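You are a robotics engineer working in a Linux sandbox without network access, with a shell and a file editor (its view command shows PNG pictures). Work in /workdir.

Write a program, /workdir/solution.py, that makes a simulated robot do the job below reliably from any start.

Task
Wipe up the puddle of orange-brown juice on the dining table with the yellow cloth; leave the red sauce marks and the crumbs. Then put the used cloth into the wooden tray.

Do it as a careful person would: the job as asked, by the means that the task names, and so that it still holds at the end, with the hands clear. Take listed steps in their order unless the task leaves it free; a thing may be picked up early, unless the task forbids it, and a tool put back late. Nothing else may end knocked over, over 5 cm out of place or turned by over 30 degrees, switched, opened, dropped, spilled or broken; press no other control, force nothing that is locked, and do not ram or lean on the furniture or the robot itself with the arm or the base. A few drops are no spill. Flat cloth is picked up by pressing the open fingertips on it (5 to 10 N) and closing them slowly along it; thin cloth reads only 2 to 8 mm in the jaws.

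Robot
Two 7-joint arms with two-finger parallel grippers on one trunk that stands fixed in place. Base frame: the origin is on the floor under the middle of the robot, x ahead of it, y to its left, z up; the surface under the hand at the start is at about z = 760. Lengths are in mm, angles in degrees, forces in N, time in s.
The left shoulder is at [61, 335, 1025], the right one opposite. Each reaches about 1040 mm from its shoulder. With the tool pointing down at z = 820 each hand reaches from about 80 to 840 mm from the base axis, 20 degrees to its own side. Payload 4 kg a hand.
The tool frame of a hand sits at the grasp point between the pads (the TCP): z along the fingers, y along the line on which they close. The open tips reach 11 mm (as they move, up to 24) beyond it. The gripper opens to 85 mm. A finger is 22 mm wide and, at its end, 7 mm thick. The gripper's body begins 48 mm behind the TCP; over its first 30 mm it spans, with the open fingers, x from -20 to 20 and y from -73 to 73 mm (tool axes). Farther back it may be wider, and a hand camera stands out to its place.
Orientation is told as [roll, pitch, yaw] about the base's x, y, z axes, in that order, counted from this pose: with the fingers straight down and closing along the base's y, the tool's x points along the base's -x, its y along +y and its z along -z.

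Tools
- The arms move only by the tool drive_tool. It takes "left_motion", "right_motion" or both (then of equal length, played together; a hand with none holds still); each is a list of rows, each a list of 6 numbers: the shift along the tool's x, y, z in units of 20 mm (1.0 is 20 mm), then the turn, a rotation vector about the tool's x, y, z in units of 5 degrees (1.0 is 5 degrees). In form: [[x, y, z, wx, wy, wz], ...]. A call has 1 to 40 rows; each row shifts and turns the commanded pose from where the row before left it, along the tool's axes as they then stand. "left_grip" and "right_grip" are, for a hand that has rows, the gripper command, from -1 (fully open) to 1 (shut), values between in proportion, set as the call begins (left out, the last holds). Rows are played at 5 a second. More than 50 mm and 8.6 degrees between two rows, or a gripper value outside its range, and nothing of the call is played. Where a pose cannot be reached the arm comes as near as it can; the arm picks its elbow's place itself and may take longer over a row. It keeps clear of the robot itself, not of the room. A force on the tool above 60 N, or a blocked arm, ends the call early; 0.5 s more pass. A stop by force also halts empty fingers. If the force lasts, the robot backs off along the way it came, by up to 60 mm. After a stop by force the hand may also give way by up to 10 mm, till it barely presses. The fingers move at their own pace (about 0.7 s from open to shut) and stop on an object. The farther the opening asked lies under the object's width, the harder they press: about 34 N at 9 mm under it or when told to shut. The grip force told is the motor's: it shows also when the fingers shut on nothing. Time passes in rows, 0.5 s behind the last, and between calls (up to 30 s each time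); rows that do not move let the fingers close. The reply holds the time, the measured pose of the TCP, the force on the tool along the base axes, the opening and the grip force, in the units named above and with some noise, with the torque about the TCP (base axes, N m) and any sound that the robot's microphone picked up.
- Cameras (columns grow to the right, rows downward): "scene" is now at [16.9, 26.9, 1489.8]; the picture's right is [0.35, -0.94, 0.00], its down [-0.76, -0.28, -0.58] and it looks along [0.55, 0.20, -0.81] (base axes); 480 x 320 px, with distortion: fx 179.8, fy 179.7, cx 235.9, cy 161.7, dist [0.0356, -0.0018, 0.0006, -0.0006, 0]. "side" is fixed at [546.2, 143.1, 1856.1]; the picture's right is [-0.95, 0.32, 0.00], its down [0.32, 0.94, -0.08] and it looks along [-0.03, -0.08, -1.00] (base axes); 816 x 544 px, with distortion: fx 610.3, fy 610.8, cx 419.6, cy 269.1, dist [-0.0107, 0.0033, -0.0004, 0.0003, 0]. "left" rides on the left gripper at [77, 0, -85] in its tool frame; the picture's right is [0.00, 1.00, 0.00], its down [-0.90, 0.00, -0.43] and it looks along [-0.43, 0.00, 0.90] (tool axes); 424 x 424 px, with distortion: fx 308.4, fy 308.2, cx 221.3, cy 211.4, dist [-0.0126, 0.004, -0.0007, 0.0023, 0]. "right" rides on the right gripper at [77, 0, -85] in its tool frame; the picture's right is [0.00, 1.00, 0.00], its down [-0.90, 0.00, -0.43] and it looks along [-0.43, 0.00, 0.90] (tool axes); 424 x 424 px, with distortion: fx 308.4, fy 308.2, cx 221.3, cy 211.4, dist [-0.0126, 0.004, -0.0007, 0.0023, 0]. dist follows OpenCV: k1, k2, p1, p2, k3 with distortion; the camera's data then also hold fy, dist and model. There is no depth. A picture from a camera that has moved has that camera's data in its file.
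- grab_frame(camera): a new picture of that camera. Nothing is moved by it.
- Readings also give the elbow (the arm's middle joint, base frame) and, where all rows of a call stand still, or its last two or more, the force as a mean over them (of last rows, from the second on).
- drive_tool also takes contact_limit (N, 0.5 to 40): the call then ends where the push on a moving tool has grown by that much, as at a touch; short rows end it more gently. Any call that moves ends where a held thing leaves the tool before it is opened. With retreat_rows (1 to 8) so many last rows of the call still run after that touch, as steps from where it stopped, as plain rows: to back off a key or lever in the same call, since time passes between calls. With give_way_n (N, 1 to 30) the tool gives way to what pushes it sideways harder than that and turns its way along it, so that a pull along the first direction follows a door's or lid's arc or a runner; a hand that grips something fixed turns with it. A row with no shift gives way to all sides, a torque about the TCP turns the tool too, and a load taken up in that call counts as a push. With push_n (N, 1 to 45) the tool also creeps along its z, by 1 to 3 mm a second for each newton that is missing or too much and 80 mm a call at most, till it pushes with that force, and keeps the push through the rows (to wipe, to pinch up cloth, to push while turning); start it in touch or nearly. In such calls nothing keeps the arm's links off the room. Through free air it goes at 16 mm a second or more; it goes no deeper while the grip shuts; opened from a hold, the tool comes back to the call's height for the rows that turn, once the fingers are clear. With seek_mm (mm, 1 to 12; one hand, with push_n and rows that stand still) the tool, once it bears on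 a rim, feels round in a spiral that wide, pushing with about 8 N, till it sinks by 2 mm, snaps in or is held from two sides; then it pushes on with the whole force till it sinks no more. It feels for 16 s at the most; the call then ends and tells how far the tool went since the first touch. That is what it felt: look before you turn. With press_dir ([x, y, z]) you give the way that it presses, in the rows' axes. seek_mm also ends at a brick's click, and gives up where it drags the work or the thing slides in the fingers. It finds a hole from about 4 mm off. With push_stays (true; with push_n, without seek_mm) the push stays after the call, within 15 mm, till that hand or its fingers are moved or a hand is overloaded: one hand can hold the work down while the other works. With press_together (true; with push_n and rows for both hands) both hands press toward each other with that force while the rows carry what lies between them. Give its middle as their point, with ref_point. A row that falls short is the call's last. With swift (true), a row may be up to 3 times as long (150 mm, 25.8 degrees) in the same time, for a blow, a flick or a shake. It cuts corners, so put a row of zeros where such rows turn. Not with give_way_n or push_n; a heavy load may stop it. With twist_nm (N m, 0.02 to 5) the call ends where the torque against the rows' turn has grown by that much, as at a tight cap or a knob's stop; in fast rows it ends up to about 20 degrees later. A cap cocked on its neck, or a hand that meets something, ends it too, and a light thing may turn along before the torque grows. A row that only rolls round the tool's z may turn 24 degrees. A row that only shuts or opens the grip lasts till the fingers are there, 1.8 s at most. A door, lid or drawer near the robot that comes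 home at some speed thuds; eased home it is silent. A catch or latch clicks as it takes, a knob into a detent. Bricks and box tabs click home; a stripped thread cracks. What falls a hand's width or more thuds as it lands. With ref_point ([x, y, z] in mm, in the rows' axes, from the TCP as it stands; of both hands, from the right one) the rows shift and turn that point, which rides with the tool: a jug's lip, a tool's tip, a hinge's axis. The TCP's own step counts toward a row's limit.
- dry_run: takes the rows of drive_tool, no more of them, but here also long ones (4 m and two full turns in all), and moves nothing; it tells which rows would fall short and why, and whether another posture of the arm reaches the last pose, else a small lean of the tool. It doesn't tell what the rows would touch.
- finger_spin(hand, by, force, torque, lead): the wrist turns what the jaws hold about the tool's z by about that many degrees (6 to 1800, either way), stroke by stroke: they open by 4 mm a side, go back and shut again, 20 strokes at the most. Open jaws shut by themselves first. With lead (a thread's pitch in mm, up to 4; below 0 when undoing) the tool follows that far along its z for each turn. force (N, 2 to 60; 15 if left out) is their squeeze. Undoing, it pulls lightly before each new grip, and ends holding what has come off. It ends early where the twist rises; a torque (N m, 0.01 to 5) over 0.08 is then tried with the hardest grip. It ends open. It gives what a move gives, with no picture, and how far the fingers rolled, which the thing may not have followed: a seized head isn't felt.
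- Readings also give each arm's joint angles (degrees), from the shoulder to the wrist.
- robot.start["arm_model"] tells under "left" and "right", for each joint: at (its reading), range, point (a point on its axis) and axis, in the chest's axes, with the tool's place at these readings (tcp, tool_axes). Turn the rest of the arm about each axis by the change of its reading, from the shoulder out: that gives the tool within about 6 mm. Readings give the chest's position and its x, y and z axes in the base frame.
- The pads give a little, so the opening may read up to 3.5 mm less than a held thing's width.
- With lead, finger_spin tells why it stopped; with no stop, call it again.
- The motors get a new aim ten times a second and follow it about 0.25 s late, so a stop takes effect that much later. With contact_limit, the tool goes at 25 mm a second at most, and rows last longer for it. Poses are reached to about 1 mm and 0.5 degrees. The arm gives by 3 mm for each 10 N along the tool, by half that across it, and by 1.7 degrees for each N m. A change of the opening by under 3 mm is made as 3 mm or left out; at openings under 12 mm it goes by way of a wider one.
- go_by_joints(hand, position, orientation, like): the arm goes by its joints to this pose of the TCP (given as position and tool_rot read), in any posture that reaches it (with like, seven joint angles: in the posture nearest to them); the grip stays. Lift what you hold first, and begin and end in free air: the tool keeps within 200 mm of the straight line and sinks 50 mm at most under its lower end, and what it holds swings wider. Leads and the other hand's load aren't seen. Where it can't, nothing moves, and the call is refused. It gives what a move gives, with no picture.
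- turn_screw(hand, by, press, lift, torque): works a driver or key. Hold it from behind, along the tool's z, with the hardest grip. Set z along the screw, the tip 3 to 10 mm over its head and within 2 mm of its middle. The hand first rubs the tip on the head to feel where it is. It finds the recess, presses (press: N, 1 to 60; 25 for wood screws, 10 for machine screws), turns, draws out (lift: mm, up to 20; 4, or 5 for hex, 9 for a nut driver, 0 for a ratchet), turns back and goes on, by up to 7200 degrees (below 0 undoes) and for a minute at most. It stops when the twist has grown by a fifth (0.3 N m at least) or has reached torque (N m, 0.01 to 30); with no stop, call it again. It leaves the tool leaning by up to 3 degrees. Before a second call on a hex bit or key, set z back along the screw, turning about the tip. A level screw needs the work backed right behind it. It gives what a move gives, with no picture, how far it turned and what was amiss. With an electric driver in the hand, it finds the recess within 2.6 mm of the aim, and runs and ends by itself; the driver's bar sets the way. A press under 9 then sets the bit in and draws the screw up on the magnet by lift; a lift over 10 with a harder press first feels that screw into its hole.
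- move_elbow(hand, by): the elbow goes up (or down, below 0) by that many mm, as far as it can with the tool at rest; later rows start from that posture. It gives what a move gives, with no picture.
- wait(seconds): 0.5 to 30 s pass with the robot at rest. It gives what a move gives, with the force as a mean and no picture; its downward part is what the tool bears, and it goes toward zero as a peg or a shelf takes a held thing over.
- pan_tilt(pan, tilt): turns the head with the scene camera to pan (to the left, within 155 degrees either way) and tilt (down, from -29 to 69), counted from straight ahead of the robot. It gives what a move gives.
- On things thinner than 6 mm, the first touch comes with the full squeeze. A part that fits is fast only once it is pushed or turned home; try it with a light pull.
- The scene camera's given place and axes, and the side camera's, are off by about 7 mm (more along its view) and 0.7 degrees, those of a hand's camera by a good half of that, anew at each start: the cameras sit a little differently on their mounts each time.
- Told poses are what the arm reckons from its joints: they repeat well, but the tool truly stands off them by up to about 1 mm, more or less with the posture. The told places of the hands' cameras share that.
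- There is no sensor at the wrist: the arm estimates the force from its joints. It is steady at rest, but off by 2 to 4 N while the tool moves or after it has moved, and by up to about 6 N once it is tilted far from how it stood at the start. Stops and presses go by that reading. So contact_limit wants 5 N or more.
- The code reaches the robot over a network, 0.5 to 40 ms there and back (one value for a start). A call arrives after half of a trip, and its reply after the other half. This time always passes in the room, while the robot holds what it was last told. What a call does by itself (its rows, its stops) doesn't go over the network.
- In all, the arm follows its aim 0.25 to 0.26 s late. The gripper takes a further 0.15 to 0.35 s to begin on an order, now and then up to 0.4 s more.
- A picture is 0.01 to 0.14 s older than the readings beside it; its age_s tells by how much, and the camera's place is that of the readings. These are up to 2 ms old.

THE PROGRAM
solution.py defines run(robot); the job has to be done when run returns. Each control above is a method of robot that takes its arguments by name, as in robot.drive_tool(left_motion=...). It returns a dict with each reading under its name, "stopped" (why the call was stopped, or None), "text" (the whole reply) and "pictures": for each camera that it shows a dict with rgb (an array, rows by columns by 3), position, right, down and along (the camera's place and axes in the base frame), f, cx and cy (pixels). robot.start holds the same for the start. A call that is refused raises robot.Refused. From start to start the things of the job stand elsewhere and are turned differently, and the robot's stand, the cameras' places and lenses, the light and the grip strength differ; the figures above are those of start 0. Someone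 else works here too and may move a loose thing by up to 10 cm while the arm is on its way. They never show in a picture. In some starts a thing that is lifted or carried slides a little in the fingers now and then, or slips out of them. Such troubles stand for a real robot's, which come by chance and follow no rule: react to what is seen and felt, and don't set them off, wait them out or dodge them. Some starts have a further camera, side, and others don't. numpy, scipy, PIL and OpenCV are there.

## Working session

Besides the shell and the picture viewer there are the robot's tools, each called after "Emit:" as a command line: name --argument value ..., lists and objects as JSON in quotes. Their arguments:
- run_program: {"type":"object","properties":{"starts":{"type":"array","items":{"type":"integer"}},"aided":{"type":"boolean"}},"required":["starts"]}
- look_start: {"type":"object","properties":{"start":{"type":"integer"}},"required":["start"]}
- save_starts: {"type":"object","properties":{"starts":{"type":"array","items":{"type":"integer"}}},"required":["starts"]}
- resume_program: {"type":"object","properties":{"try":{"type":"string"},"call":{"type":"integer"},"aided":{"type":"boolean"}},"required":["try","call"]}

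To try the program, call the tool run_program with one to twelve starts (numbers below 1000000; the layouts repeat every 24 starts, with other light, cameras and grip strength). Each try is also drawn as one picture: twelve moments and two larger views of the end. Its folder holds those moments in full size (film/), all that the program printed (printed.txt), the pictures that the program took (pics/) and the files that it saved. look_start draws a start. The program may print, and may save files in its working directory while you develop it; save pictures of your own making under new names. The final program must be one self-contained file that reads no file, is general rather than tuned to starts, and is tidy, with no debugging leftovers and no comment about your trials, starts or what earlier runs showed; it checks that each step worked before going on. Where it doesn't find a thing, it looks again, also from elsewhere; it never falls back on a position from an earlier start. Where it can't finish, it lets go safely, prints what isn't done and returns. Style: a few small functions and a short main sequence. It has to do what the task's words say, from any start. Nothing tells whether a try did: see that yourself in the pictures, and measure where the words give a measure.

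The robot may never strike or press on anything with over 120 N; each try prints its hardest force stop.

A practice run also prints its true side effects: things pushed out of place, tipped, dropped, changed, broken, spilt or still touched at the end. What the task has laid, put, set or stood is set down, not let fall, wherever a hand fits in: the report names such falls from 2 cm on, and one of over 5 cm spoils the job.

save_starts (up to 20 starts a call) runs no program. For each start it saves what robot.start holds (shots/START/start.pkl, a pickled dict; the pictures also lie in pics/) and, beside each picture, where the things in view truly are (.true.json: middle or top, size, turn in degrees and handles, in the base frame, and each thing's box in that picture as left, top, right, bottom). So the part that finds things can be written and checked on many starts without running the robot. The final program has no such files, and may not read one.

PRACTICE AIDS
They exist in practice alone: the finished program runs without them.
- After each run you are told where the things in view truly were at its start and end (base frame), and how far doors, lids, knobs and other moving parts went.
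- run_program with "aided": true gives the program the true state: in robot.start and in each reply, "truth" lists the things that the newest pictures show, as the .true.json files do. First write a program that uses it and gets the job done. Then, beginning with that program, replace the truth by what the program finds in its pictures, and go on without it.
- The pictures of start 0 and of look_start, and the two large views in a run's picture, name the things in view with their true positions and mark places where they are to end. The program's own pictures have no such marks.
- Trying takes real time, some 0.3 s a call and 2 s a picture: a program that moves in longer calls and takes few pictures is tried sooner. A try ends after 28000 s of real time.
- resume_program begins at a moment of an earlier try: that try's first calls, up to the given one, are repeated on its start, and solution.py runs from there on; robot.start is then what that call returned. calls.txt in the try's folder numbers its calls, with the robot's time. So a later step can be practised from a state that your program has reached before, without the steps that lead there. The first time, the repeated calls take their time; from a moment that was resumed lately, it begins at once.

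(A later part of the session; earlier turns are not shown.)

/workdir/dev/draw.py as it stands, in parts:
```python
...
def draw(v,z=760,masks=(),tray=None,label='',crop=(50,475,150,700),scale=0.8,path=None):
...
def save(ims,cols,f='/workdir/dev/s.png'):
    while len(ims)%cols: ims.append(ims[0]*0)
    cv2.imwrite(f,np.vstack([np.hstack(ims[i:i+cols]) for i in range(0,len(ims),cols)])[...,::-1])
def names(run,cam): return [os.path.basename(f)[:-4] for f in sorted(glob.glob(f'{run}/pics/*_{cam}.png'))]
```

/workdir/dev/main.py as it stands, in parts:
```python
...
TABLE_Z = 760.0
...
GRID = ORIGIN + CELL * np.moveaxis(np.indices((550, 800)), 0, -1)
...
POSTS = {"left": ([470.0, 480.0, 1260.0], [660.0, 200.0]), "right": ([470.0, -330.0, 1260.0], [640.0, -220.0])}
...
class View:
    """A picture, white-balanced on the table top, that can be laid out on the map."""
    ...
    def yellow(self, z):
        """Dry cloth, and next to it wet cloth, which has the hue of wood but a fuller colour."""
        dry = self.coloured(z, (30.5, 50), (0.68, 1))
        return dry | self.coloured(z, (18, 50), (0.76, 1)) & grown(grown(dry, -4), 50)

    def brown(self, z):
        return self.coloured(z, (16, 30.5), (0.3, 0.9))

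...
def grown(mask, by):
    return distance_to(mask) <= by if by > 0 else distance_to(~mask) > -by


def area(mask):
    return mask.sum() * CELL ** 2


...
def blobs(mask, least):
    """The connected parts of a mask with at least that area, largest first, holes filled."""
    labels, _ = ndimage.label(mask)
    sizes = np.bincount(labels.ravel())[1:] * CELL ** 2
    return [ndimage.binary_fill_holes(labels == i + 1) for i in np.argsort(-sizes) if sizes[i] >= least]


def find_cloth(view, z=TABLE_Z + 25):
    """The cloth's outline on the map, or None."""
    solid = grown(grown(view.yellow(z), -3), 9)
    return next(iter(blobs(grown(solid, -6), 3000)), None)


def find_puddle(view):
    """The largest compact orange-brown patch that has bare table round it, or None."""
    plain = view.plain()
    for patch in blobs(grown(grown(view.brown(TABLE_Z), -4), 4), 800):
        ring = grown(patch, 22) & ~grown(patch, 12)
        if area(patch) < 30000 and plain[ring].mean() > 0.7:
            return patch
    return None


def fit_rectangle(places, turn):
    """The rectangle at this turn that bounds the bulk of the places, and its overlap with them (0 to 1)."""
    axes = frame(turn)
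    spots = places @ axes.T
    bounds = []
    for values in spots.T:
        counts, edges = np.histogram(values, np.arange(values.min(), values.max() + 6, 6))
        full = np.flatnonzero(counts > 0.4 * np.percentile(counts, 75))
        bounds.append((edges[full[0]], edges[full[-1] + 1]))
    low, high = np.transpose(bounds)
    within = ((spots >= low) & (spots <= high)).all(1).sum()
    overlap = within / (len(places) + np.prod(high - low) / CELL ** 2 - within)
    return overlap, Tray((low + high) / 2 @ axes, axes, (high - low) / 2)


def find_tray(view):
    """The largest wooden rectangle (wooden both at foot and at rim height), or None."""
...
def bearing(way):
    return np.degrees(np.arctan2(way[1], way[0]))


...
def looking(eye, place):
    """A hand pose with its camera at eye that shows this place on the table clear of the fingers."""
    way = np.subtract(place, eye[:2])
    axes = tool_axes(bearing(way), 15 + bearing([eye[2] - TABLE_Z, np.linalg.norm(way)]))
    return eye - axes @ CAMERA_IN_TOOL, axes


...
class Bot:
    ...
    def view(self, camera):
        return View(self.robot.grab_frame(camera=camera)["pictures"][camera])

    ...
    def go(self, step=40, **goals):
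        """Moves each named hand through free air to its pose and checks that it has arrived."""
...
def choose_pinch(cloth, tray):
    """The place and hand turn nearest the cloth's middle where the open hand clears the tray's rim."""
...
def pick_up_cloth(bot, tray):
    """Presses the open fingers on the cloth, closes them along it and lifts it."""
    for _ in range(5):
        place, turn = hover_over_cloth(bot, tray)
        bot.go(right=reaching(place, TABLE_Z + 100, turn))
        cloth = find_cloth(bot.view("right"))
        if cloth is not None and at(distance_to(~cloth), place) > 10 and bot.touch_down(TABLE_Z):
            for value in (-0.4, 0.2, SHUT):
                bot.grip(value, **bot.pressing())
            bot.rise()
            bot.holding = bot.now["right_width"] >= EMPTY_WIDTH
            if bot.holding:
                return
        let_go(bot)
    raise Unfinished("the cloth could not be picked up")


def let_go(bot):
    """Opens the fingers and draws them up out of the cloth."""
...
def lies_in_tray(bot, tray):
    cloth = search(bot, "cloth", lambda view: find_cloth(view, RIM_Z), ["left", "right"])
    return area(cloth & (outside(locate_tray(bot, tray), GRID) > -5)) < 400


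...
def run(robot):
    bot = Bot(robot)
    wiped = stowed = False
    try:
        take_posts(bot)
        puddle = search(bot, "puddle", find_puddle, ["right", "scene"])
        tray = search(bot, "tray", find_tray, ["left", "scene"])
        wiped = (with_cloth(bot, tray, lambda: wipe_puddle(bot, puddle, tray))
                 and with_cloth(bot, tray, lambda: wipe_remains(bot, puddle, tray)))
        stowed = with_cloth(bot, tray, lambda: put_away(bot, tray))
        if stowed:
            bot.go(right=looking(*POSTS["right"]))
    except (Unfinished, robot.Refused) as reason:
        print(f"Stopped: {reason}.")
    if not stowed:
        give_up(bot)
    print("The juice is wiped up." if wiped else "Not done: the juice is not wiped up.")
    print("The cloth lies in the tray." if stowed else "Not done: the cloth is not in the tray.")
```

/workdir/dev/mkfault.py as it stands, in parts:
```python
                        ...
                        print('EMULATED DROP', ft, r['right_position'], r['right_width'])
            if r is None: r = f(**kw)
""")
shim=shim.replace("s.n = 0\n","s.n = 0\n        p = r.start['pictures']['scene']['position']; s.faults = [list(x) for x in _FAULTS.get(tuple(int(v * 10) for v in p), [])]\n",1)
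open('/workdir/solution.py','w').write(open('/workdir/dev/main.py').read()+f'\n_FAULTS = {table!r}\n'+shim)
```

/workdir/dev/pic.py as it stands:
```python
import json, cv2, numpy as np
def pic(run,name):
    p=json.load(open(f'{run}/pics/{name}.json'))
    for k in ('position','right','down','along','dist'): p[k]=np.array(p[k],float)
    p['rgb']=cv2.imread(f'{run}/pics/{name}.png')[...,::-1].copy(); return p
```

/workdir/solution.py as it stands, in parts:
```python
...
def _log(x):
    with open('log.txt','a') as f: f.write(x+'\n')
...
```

View /workdir/dev/s2.png

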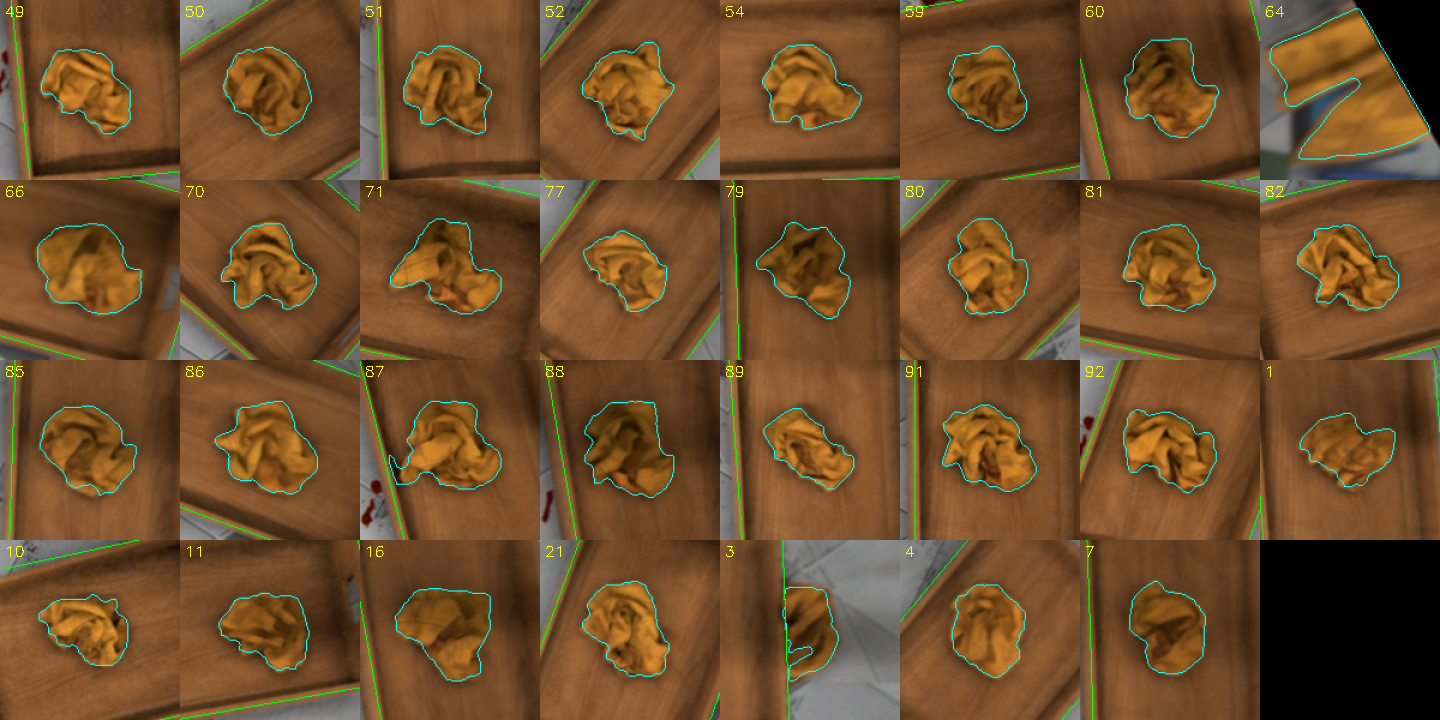

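View /workdir/dev/s.png

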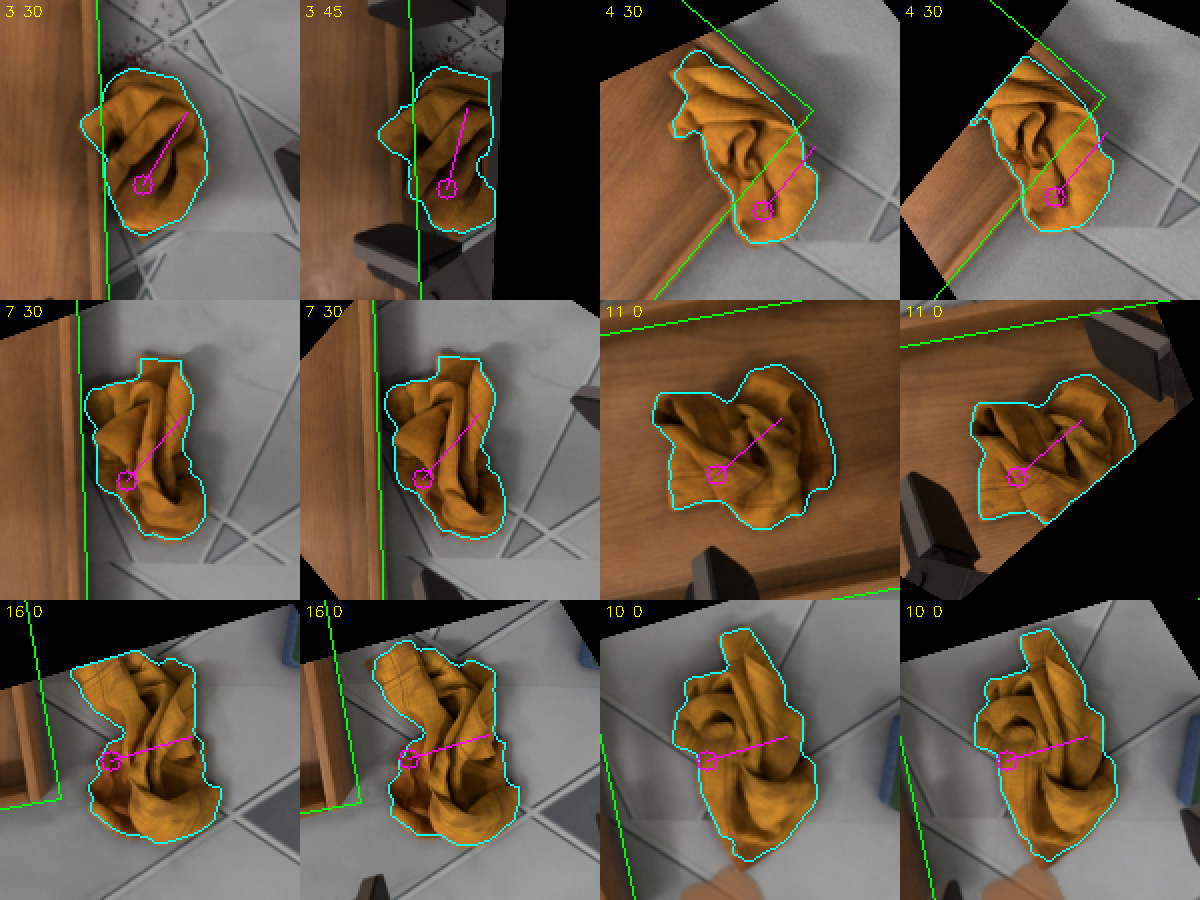

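```bash
cd /workdir && python3 - <<'E'
p='dev/main.py'; s=open(p).read()
old=s[s.index('def find_puddle'):s.index('def fit_rectangle')]
s=s.replace(old,'''def find_puddle(view):
    """The largest compact orange-brown patch with bare table round it (or in part the cloth), or None."""
    plain, cloth = view.plain(), grown(view.yellow(TABLE_Z), 6)
    for patch in blobs(grown(grown(view.brown(TABLE_Z) & ~cloth, -4), 4), 800):
        ring = grown(patch, 22) & ~grown(patch, 12)
        if area(patch) < 30000 and plain[ring].mean() > 0.5 and (plain | cloth)[ring].mean() > 0.7:
            return patch
    return None


''')
s=s.replace('''    let_go(bot)
    return lies_in_tray(bot, tray)
''','''    let_go(bot)
    bot.go(right=looking(*POSTS["right"]))
    return lies_in_tray(bot, tray)
''')
s=s.replace('''        if stowed:
            bot.go(right=looking(*POSTS["right"]))
''','')
open(p,'w').write(s)

p='dev/mkfault.py'; s=open(p).read()
s=s.replace("            if r is None: r = f(**kw)\n","""            if r is None: r = f(**kw)
            for ft in s.faults:
                if ft[0] == 'shift' and name == 'grab_frame' and kw['camera'] == ft[1] and tag.startswith(ft[2]) and ft[3] > 0:
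                    ft[3] -= 1; p = r['pictures'][ft[1]]; p['position'] = np.array(p['position']) + [ft[4], ft[5], 0]; _log('EMULATED SHIFT')
""")
s=s.replace("_FAULTS.get(tuple(int(v * 10) for v in p), [])]\\n\"","_FAULTS.get(tuple(int(v * 10) for v in p), [])]; _patch(s.faults)\\n\"")
s=s.replace("open('/workdir/solution.py','w')","""shim+='''
def _patch(faults):
    for ft in faults:
        if ft[0] == 'blind':
            def g(*a, _f=globals()[ft[1]], _t=ft):
                if _t[2] > 0: _t[2] -= 1
                elif _t[3] > 0: _t[3] -= 1; _log('EMULATED BLIND'); return None
                return _f(*a)
            globals()[ft[1]] = g
        if ft[0] == 'pinch':
            def g(*a, _f=choose_pinch, _t=ft):
                place, turn = _f(*a)
                if _t[1] > 0: _t[1] -= 1; place = place + _t[2:4]
                return place, turn
            globals()['choose_pinch'] = g
'''
open('/workdir/solution.py','w')""")
open(p,'w').write(s)
E
cat > dev/faults.txt <<'E'
{3: [('put_away/go',1,0.7,0)],
 2: [('put_away/go',1,0.75,0)],
 11: [('put_away/go',1,0.72,0)],
 27: [('put_away/go',1,0.85,0)],
 5: [('blind','find_puddle',0,2),('blind','find_cloth',0,7)],
 6: [('blind','find_tray',0,2),('blind','find_tray',9,2)],
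 8: [('shift','right','pick_up_cloth',1,70,-70),('shift','left','put_away',1,-70,70)],
 9: [('shift','right','pick_up_cloth',2,0,100),('shift','left','put_away',2,0,100)],
 12: [('pinch',2,-70,15)],
 13: [('pinch',2,20,65)],
 14: [('blind','find_tray',5,99)]}
E
python3 dev/mkfault.py && python3 -m py_compile solution.py && grep -n "_patch" solution.py; cat > dev/t10.py <<'E'
import sys,re,pickle; sys.path.insert(0,'/workdir/dev')
from draw import *
from col import truth
bad=0;n=0
for run in sorted(glob.glob('runs/00[4-7]_*')):
    s=int(run.split('start')[1]); v=M.View(pic(run,names(run,'right')[1])); p=M.find_puddle(v); c=M.find_cloth(v)
    print(s,M.area(p),(M.GRID[p].mean(0)-M.GRID[c].mean(0)).round(),end=' | ')
E
python3 dev/t10.py
```

```text
582:        p = r.start['pictures']['scene']['position']; s.faults = [list(x) for x in _FAULTS.get(tuple(int(v * 10) for v in p), [])]; _patch(s.faults)
626:def _patch(faults):
0 3868.0 [-228.   36.] | 49 3768.0 [-223.   31.] | 50 3972.0 [-228.   37.] | 51 3820.0 [-224.   37.] | 52 3704.0 [-223.   33.] | 54 3872.0 [-227.   35.] | 58 3808.0 [-223.   36.] | 59 3880.0 [-229.   37.] | 60 3832.0 [-224.   34.] | 64 4048.0 [-228.   35.] | 66 4000.0 [-228.   36.] | 70 3776.0 [-226.   36.] | 71 3824.0 [-223.   34.] | 77 3808.0 [-225.   36.] | 79 3696.0 [-221.   37.] | 80 3836.0 [-227.   39.] | 81 3788.0 [-227.   33.] | 82 3876.0 [-227.   36.] | 85 3892.0 [-228.   37.] | 86 3856.0 [-225.   37.] | 87 3912.0 [-230.   37.] | 88 4124.0 [-228.   38.] | 89 3840.0 [-227.   33.] | 91 3924.0 [-226.   38.] | 92 3956.0 [-230.   35.] | 1 3924.0 [-229.   34.] | 10 3928.0 [-228.   38.] | 11 3888.0 [-229.   36.] | 16 3976.0 [-226.   35.] | 21 3892.0 [-229.   32.] | 3 3812.0 [-224.   37.] | 4 3980.0 [-232.   35.] | 7 3948.0 [-227.   35.] | 
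```

Emit:
run_program --starts '[3,2,11,27,5,6,8,9,12,13,14]' --aided true

```text
start 3: the program ran to its end; ended at 131 s after 71 calls; force stops 0; side effects: none; picture: runs/008_start3/film.png
truly, at the start (base frame, mm): wiping cloth middle [833.0, -203.0, 777.0], its own corners [[869.0, -92.0, 761.0], [911.0, -215.0, 761.0], [795.0, -304.0, 761.0], [693.0, -168.0, 761.0]], 30% lying open; wooden tray middle [778.0, 289.0, 791.0], turned 2.0 degrees
truly, at the end (base frame, mm): wiping cloth middle [711.0, 285.0, 788.0], its own corners [[790.0, 324.0, 783.0], [746.0, 324.0, 775.0], [733.0, 319.0, 779.0], [720.0, 308.0, 776.0]], 14% lying open; wooden tray middle [781.0, 287.0, 791.0], turned 2.0 degrees
truly, parts that move: tomato ketchup bottle flip lid turns from 0 (shut) to 150 (open) degrees: -0 at the start, -0 to -0 on the way, -0 at the end; spray trigger turns from 0 (shut) to 20 (open) degrees: -0 at the start, -0 to -0 on the way, -0 at the end
EMULATED DROP ['put_away/go', 0, 0.7, 0] [739.8, 107.0, 1039.7] 0.0
The cloth slipped out of the fingers.
The juice is wiped up.
The cloth lies in the tray.

start 2: the program ran to its end; ended at 130 s after 71 calls; force stops 0; side effects: none; picture: runs/008_start2/film.png
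truly, at the start (base frame, mm): wiping cloth middle [783.0, -153.0, 777.0], its own corners [[819.0, -42.0, 761.0], [861.0, -165.0, 761.0], [745.0, -254.0, 761.0], [643.0, -118.0, 761.0]], 30% lying open; wooden tray middle [717.0, 278.0, 791.0], turned -58.0 degrees; sponge middle [680.0, -325.0, 776.0]
truly, at the end (base frame, mm): wiping cloth middle [737.0, 284.0, 788.0], its own corners [[696.0, 280.0, 772.0], [777.0, 308.0, 775.0], [683.0, 244.0, 771.0], [674.0, 235.0, 772.0]], 16% lying open; wooden tray middle [717.0, 278.0, 791.0], turned -58.0 degrees; sponge middle [680.0, -325.0, 776.0]
truly, parts that move: tomato ketchup bottle flip lid turns from 0 (shut) to 150 (open) degrees: -0 at the start, -0 to -0 on the way, -0 at the end; spray trigger turns from 0 (shut) to 20 (open) degrees: -0 at the start, -0 to -0 on the way, -0 at the end
EMULATED DROP ['put_away/go', 0, 0.75, 0] [721.6, 158.0, 1040.2] 0.0
The cloth slipped out of the fingers.
The juice is wiped up.
The cloth lies in the tray.

start 11: the program ran to its end; ended at 196 s after 123 calls; force stops 0; side effects: tray was pushed out of place; picture: runs/008_start11/film.png
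truly, at the start (base frame, mm): wiping cloth middle [733.0, -153.0, 777.0], its own corners [[769.0, -42.0, 761.0], [811.0, -165.0, 761.0], [695.0, -254.0, 761.0], [593.0, -118.0, 761.0]], 30% lying open; wooden tray middle [769.0, 294.0, 791.0], turned 100.0 degrees; sponge middle [630.0, -325.0, 776.0]
truly, at the end (base frame, mm): wiping cloth middle [763.0, 114.0, 789.0], its own corners [[704.0, 93.0, 770.0], [823.0, 96.0, 796.0], [765.0, 85.0, 770.0], [747.0, 43.0, 779.0]], 15% lying open; wooden tray middle [712.0, 284.0, 791.0], turned 125.0 degrees; spray head middle [1020.0, 62.0, 882.0], turned -90.0 degrees; spray trigger middle [1020.0, 95.0, 950.0], turned to -0.0 degrees (shut 0.0, open 20.0); spray bottle middle [1020.0, 50.0, 852.0], turned -90.0 degrees; lid middle [1045.0, -175.0, 854.0], turned -105.0 degrees
truly, parts that move: tomato ketchup bottle flip lid turns from 0 (shut) to 150 (open) degrees: -0 at the start, -0 to -0 on the way, -0 at the end; spray trigger turns from 0 (shut) to 20 (open) degrees: -0 at the start, -0 to -0 on the way, -0 at the end
EMULATED DROP ['put_away/go', 0, 0.72, 0] [744.1, 97.5, 1040.6] 0.0
The cloth slipped out of the fingers.
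Stopped: a hand can't reach its place.
The juice is wiped up.
Not done: the cloth is not in the tray.

start 27: the program ran to its end; ended at 140 s after 71 calls; force stops 0; side effects: none; picture: runs/008_start27/film.png
truly, at the start (base frame, mm): wiping cloth middle [833.0, -203.0, 777.0], its own corners [[869.0, -92.0, 761.0], [911.0, -215.0, 761.0], [795.0, -304.0, 761.0], [693.0, -168.0, 761.0]], 30% lying open; wooden tray middle [778.0, 289.0, 791.0], turned 2.0 degrees
truly, at the end (base frame, mm): wiping cloth middle [682.0, 262.0, 788.0], its own corners [[718.0, 318.0, 772.0], [751.0, 203.0, 773.0], [679.0, 255.0, 770.0], [656.0, 256.0, 770.0]], 15% lying open; wooden tray middle [781.0, 302.0, 791.0], turned 2.0 degrees
truly, parts that move: tomato ketchup bottle flip lid turns from 0 (shut) to 150 (open) degrees: -0 at the start, -0 to -0 on the way, -0 at the end; spray trigger turns from 0 (shut) to 20 (open) degrees: -0 at the start, -0 to -0 on the way, -0 at the end
EMULATED DROP ['put_away/go', 0, 0.85, 0] [724.5, 196.5, 1040.6] 0.0
The cloth slipped out of the fingers.
The juice is wiped up.
The cloth lies in the tray.

start 5: the program ran to its end; ended at 116 s after 73 calls; force stops 0; side effects: none; picture: runs/008_start5/film.png
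truly, at the start (base frame, mm): wiping cloth middle [733.0, -253.0, 777.0], its own corners [[769.0, -142.0, 761.0], [811.0, -265.0, 761.0], [695.0, -354.0, 761.0], [593.0, -218.0, 761.0]], 30% lying open; wooden tray middle [600.0, 169.0, 791.0], turned 145.0 degrees; sponge middle [630.0, -425.0, 776.0]
truly, at the end (base frame, mm): wiping cloth middle [604.0, 177.0, 790.0], its own corners [[582.0, 190.0, 770.0], [702.0, 189.0, 772.0], [636.0, 165.0, 770.0], [547.0, 130.0, 770.0]], 15% lying open; wooden tray middle [600.0, 169.0, 791.0], turned 145.0 degrees; sponge middle [630.0, -425.0, 776.0]
truly, parts that move: tomato ketchup bottle flip lid turns from 0 (shut) to 150 (open) degrees: -0 at the start, -0 to -0 on the way, -0 at the end
The juice is wiped up.
The cloth lies in the tray.

start 6: the program ran to its end; ended at 116 s after 67 calls; force stops 0; side effects: none; picture: runs/008_start6/film.png
truly, at the start (base frame, mm): wiping cloth middle [733.0, -203.0, 777.0], its own corners [[769.0, -92.0, 761.0], [811.0, -215.0, 761.0], [695.0, -304.0, 761.0], [593.0, -168.0, 761.0]], 30% lying open; wooden tray middle [594.0, 217.0, 791.0], turned 92.0 degrees
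truly, at the end (base frame, mm): wiping cloth middle [605.0, 219.0, 789.0], its own corners [[573.0, 236.0, 770.0], [678.0, 232.0, 772.0], [635.0, 220.0, 770.0], [571.0, 208.0, 772.0]], 17% lying open; wooden tray middle [594.0, 217.0, 791.0], turned 92.0 degrees; sponge middle [630.0, -375.0, 776.0]
truly, parts that move: tomato ketchup bottle flip lid turns from 0 (shut) to 150 (open) degrees: -0 at the start, -0 to -0 on the way, -0 at the end; spray trigger turns from 0 (shut) to 20 (open) degrees: -0 at the start, -0 to -0 on the way, -0 at the end
The juice is wiped up.
The cloth lies in the tray.

start 8: the program ran to its end; ended at 108 s after 57 calls; force stops 0; side effects: none; picture: runs/008_start8/film.png
truly, at the start (base frame, mm): wiping cloth middle [733.0, -203.0, 777.0], its own corners [[769.0, -92.0, 761.0], [811.0, -215.0, 761.0], [695.0, -304.0, 761.0], [593.0, -168.0, 761.0]], 30% lying open; wooden tray middle [668.0, 230.0, 791.0], turned 135.0 degrees; sponge middle [630.0, -375.0, 776.0]
truly, at the end (base frame, mm): wiping cloth middle [667.0, 240.0, 791.0], its own corners [[663.0, 229.0, 770.0], [689.0, 319.0, 773.0], [712.0, 254.0, 770.0], [618.0, 199.0, 770.0]], 14% lying open; wooden tray middle [668.0, 230.0, 791.0], turned 135.0 degrees; sponge middle [630.0, -375.0, 776.0]
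truly, parts that move: tomato ketchup bottle flip lid turns from 0 (shut) to 150 (open) degrees: -0 at the start, -0 to -0 on the way, -0 at the end; spray trigger turns from 0 (shut) to 20 (open) degrees: -0 at the start, -0 to -0 on the way, -0 at the end
The juice is wiped up.
The cloth lies in the tray.

start 9: the program ran to its end; ended at 109 s after 61 calls; force stops 0; side effects: none; picture: runs/008_start9/film.png
truly, at the start (base frame, mm): wiping cloth middle [733.0, -253.0, 777.0], its own corners [[769.0, -142.0, 761.0], [811.0, -265.0, 761.0], [695.0, -354.0, 761.0], [593.0, -218.0, 761.0]], 30% lying open; wooden tray middle [687.0, 160.0, 791.0], turned 79.0 degrees; sponge middle [630.0, -425.0, 776.0]
truly, at the end (base frame, mm): wiping cloth middle [700.0, 272.0, 792.0], its own corners [[669.0, 282.0, 770.0], [773.0, 270.0, 770.0], [747.0, 256.0, 770.0], [674.0, 239.0, 770.0]], 17% lying open; wooden tray middle [687.0, 160.0, 791.0], turned 79.0 degrees; sponge middle [629.0, -427.0, 776.0]
truly, parts that move: spray trigger turns from 0 (shut) to 20 (open) degrees: -0 at the start, -0 to -0 on the way, -0 at the end; tomato ketchup bottle flip lid turns from 0 (shut) to 150 (open) degrees: -0 at the start, -0 to -0 on the way, -0 at the end
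The juice is wiped up.
The cloth lies in the tray.

start 12: the program ran to its end; ended at 109 s after 61 calls; force stops 0; side effects: none; picture: runs/008_start12/film.png
truly, at the start (base frame, mm): wiping cloth middle [783.0, -253.0, 777.0], its own corners [[819.0, -142.0, 761.0], [861.0, -265.0, 761.0], [745.0, -354.0, 761.0], [643.0, -218.0, 761.0]], 30% lying open; wooden tray middle [742.0, 99.0, 791.0], turned -167.0 degrees; sponge middle [680.0, -425.0, 776.0]
truly, at the end (base frame, mm): wiping cloth middle [766.0, 118.0, 788.0], its own corners [[716.0, 141.0, 774.0], [823.0, 185.0, 772.0], [819.0, 112.0, 774.0], [722.0, 92.0, 771.0]], 16% lying open; wooden tray middle [742.0, 99.0, 791.0], turned -167.0 degrees; sponge middle [680.0, -425.0, 776.0]
truly, parts that move: tomato ketchup bottle flip lid turns from 0 (shut) to 150 (open) degrees: -0 at the start, -0 to -0 on the way, -0 at the end; spray trigger turns from 0 (shut) to 20 (open) degrees: -0 at the start, -0 to -0 on the way, -0 at the end
The juice is wiped up.
The cloth lies in the tray.

start 13: the program ran to its end; ended at 110 s after 61 calls; force stops 0; side effects: none; picture: runs/008_start13/film.png
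truly, at the start (base frame, mm): wiping cloth middle [783.0, -203.0, 777.0], its own corners [[819.0, -92.0, 761.0], [861.0, -215.0, 761.0], [745.0, -303.0, 761.0], [643.0, -168.0, 761.0]], 30% lying open; wooden tray middle [710.0, 193.0, 791.0], turned -2.0 degrees
truly, at the end (base frame, mm): wiping cloth middle [722.0, 217.0, 787.0], its own corners [[690.0, 215.0, 770.0], [799.0, 189.0, 770.0], [768.0, 213.0, 770.0], [671.0, 196.0, 772.0]], 18% lying open; wooden tray middle [710.0, 193.0, 791.0], turned -2.0 degrees; sponge middle [680.0, -375.0, 776.0]
truly, parts that move: tomato ketchup bottle flip lid turns from 0 (shut) to 150 (open) degrees: -0 at the start, -0 to -0 on the way, -0 at the end
The juice is wiped up.
The cloth lies in the tray.

start 14: the program ran to its end; ended at 112 s after 68 calls; force stops 0; side effects: none; picture: runs/008_start14/film.png
truly, at the start (base frame, mm): wiping cloth middle [733.0, -203.0, 777.0], its own corners [[769.0, -92.0, 761.0], [811.0, -215.0, 761.0], [695.0, -304.0, 761.0], [593.0, -168.0, 761.0]], 30% lying open; wooden tray middle [594.0, 185.0, 791.0], turned -110.0 degrees; sponge middle [630.0, -375.0, 776.0]
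truly, at the end (base frame, mm): wiping cloth middle [531.0, -335.0, 782.0], its own corners [[513.0, -264.0, 761.0], [621.0, -338.0, 761.0], [541.0, -354.0, 761.0], [467.0, -321.0, 761.0]], 17% lying open; wooden tray middle [594.0, 185.0, 791.0], turned -110.0 degrees; sponge middle [630.0, -375.0, 776.0]; crumb brush middle [611.0, -610.0, 778.0], turned -90.0 degrees; dustpan middle [756.0, -588.0, 783.0], turned -90.0 degrees
truly, parts that move: tomato ketchup bottle flip lid turns from 0 (shut) to 150 (open) degrees: -0 at the start, -0 to -0 on the way, -0 at the end; spray trigger turns from 0 (shut) to 20 (open) degrees: -0 at the start, -0 to -0 on the way, -0 at the end
Stopped: the tray is nowhere to be seen.
Not done: the juice is not wiped up.
Not done: the cloth is not in the tray.
```

```bash
cd /workdir && echo "== 11"; sed -n '41,200p' runs/008_start11/log.txt | grep -v "locate_tray/search" | cut -c1-200; echo "== 27"; sed -n '41,200p' runs/008_start27/log.txt | grep -v " pic " | cut -c1-200; ls runs/008_start11/pics/*.png | xargs -n1 basename | tr '\n' ' '
```

```text
== 11
#40 t84.8 put_away/go R[744 98 1041|-2 36 -150] F[1 -3 -0] w0.0 STOP emulated: the held thing left the tool
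#41 t85.5 let_go R[744 98 1046|-2 36 -150] F[0 -5 -1] w0.0
#42 t88.2 let_go/grip R[744 98 1046|-2 36 -150] F[0 -5 -1] w85.2
#43 t90.0 let_go R[710 74 1123|-2 36 -150] F[2 -1 1] w85.2
#44 t91.3 let_go R[709 75 1041|0 26 -148] F[-0 -2 0] w85.2
#45 pic right pick_up_cloth/hover_over_cloth/search
#56 t107.1 pick_up_cloth/hover_over_cloth/go R[749 146 951|-0 52 170] F[-0 -3 -1] w85.2
#57 pic right pick_up_cloth/hover_over_cloth/search
#68 t122.2 pick_up_cloth/hover_over_cloth/go R[747 96 950|0 28 -163] F[0 -4 1] w85.2
#69 pic right pick_up_cloth/hover_over_cloth/search
#80 t137.1 pick_up_cloth/hover_over_cloth/go R[766 147 950|-0 58 -101] F[2 -3 1] w85.2
#81 pic right pick_up_cloth/hover_over_cloth/search
#92 t152.0 pick_up_cloth/hover_over_cloth/go R[768 149 949|0 44 -176] F[1 -1 1] w85.2
#93 pic right pick_up_cloth/hover_over_cloth/search
#104 t166.9 pick_up_cloth/hover_over_cloth/go R[753 99 950|-0 30 -163] F[1 -4 0] w85.2
#105 t168.2 pick_up_cloth/go R[754 97 860|0 26 -163] F[1 -2 -3] w85.2
#106 pic right pick_up_cloth
#107 t172.4 pick_up_cloth/touch_down R[754 97 790|0 26 -163] F[-0 -4 -0] w85.2 STOP touch
#108 t174.3 pick_up_cloth/grip R[755 100 794|-1 26 -163] F[0 -1 4] w60.0
#109 t176.2 pick_up_cloth/grip R[756 99 797|-1 26 -163] F[1 -1 7] w35.2
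#110 t178.7 pick_up_cloth/grip R[756 98 798|-0 27 -164] F[2 -1 7] w20.4
#111 t179.8 pick_up_cloth/rise/go R[755 97 849|1 26 -163] F[-0 -2 -7] w18.0
#112 t182.4 pick_up_cloth/rise/go R[756 94 981|4 30 -146] F[0 0 -1] w26.0 STOP stopped in row 8 (right hand): the held thing left the tool; the commanded pose is now the measured one
#113 t183.5 pick_up_cloth/rise/go R[755 94 976|4 29 -146] F[1 -2 -3] w25.6
#114 t185.4 pick_up_cloth/rise/go R[754 92 969|2 29 -147] F[2 -3 -1] w26.0 STOP stopped in row 3 (right hand): the held thing left the tool; the commanded pose is now the measured one
#115 t186.5 pick_up_cloth/rise/go R[754 93 966|2 29 -147] F[2 -1 -4] w25.6
#116 t188.2 pick_up_cloth/rise/go R[756 92 972|2 29 -147] F[0 -4 -1] w25.6 STOP stopped in row 3 (right hand): the held thing left the tool; the commanded pose is now the measured one
#117 t189.3 pick_up_cloth/rise/go R[756 93 971|2 29 -147] F[0 -2 -2] w25.6
#118 t190.0 give_up/let_go R[756 92 977|2 29 -147] F[1 -2 -9] w26.4
#119 t193.1 give_up/let_go/grip R[756 92 977|2 29 -148] F[1 -2 -0] w85.2
#120 t194.8 give_up/let_go R[726 74 1063|-0 30 -148] F[2 -2 1] w85.2
#121 t195.7 give_up/let_go R[726 74 1040|0 28 -148] F[0 -2 -0] w85.2
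== 27
#40 t88.9 put_away/go R[724 196 1041|-2 44 -144] F[1 -1 0] w0.0 STOP emulated: the held thing left the tool
#41 t89.6 let_go R[724 196 1047|-2 44 -144] F[1 -0 -1] w0.0
#42 t92.2 let_go/grip R[724 197 1047|-2 44 -144] F[1 -0 -1] w85.2
#43 t94.0 let_go R[687 165 1116|-2 44 -144] F[1 -0 2] w85.2
#44 t96.1 let_go R[686 166 1040|-0 32 -141] F[1 -1 1] w85.2
#47 t98.5 pick_up_cloth/hover_over_cloth/go R[780 253 950|-0 54 -126] F[0 -0 0] w85.2
#50 t100.6 pick_up_cloth/go R[781 252 862|0 48 -141] F[1 -1 2] w85.2
#52 t105.2 pick_up_cloth/touch_down R[782 252 787|0 48 -141] F[2 -0 4] w85.2 STOP touch
#53 t107.1 pick_up_cloth/grip R[782 252 790|1 49 -140] F[1 -2 7] w59.6
#54 t109.3 pick_up_cloth/grip R[783 251 794|1 49 -141] F[2 -1 7] w34.0
#55 t115.4 pick_up_cloth/grip R[782 251 794|0 49 -140] F[1 -2 7] w7.6
#56 t116.5 pick_up_cloth/rise/go R[781 251 847|0 48 -141] F[2 -1 -1] w7.2
#57 t118.6 pick_up_cloth/rise/go R[780 252 1039|0 56 -141] F[2 -0 0] w7.2
#59 t121.0 put_away/go R[703 295 1040|0 50 -135] F[1 1 -0] w6.4
#61 t124.1 put_away/go R[697 300 870|0 42 -135] F[2 -1 1] w6.4
#62 t128.2 put_away/touch_down R[698 301 796|0 42 -135] F[1 -1 4] w6.4 STOP touch
#63 t129.1 put_away/let_go R[698 300 801|0 42 -135] F[1 -1 -0] w6.4
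#64 t132.0 put_away/let_go/grip R[697 300 801|0 42 -135] F[2 -1 -0] w85.2
#65 t133.8 put_away/let_go R[664 267 873|0 42 -135] F[2 -0 0] w85.2
#66 t135.9 put_away/let_go R[664 267 1040|-0 40 -136] F[-0 -1 -1] w85.2
#67 t140.0 put_away/go R[463 -336 1145|0 37 -147] F[2 -1 0] w85.2
000_left.png 000_right.png 000_scene.png 000_side.png 005_right.png 006_left.png 007_right.png 008_left.png 011_right.png 012_left.png 014_right.png 025_left.png 026_scene.png 028_left.png 031_left.png 045_left.png 046_scene.png 048_left.png 049_left.png 060_right.png 061_left.png 062_scene.png 067_left.png 068_scene.png 069_side.png 074_right.png 075_left.png 076_scene.png 081_left.png 082_scene.png 083_side.png 088_right.png 089_left.png 090_scene.png 094_left.png 095_scene.png 096_side.png 101_right.png 102_left.png 103_scene.png 107_left.png 108_scene.png 109_side.png 113_right.png 114_left.png 115_scene.png 119_left.png 120_scene.png 121_side.png 126_right.png 
```

View /workdir/runs/008_start11/film.png

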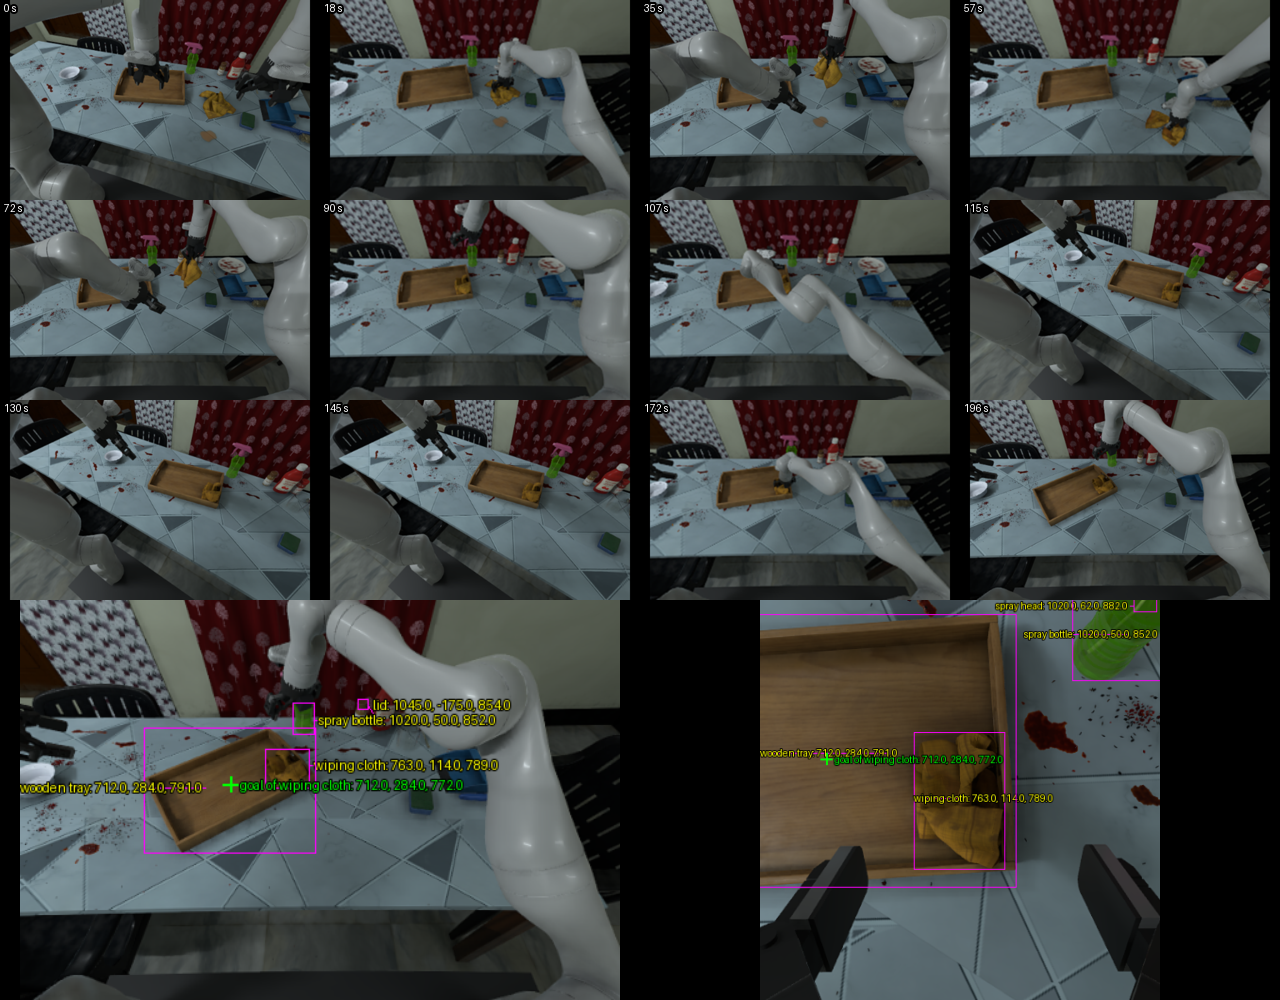

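```bash
cd /workdir && cat > dev/t11.py <<'E'
import sys,re; sys.path.insert(0,'/workdir/dev')
from draw import *
run='runs/008_start11'; ims=[]
t0=M.find_tray(M.View(pic(run,'006_left'))); print('first',t0.middle.round(),t0.half)
for n in ['060_right','061_left','062_scene','067_left','068_scene','069_side','074_right','075_left','113_right','121_side','126_right','114_left']:
    v=M.View(pic(run,n)); t=M.find_tray(v); c=M.find_cloth(v)
    print(n,t and (t.middle.round(),t.half,round(M.bearing(t.axes[0]))), c is not None and M.choose_pinch(c,t0))
    ims.append(draw(v,785,[(c,(0,255,255))],t,n,crop=(180,430,370,690),scale=1.1))
save(ims,4)
E
python3 dev/t11.py
```

```text
first [763. 290.] [150. 231.]
060_right (array([793., 223.]), array([123., 165.]), 32) (array([748., 146.]), 45)
061_left (array([757., 326.]), array([150., 195.]), 10) (array([748., 160.]), 30)
062_scene (array([768., 340.]), array([153., 186.]), 12) (array([768., 102.]), -15)
067_left (array([729., 352.]), array([129., 165.]), 10) (array([724., 146.]), -45)
068_scene (array([778., 338.]), array([156., 189.]), 10) (array([778., 104.]), -15)
069_side (array([776., 293.]), array([153., 231.]), 12) (array([756., 100.]), -15)
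074_right None (array([746.,  98.]), -15)
075_left (array([764., 327.]), array([147., 192.]), 6) (array([748., 160.]), 30)
113_right (array([868., 213.]), array([ 72., 141.]), 12) (array([756., 100.]), -15)
121_side (array([776., 293.]), array([153., 231.]), 12) (array([756., 100.]), -15)
126_right None (array([764., 152.]), 45)
114_left (array([759., 320.]), array([150., 201.]), 8) (array([748., 160.]), 30)
```

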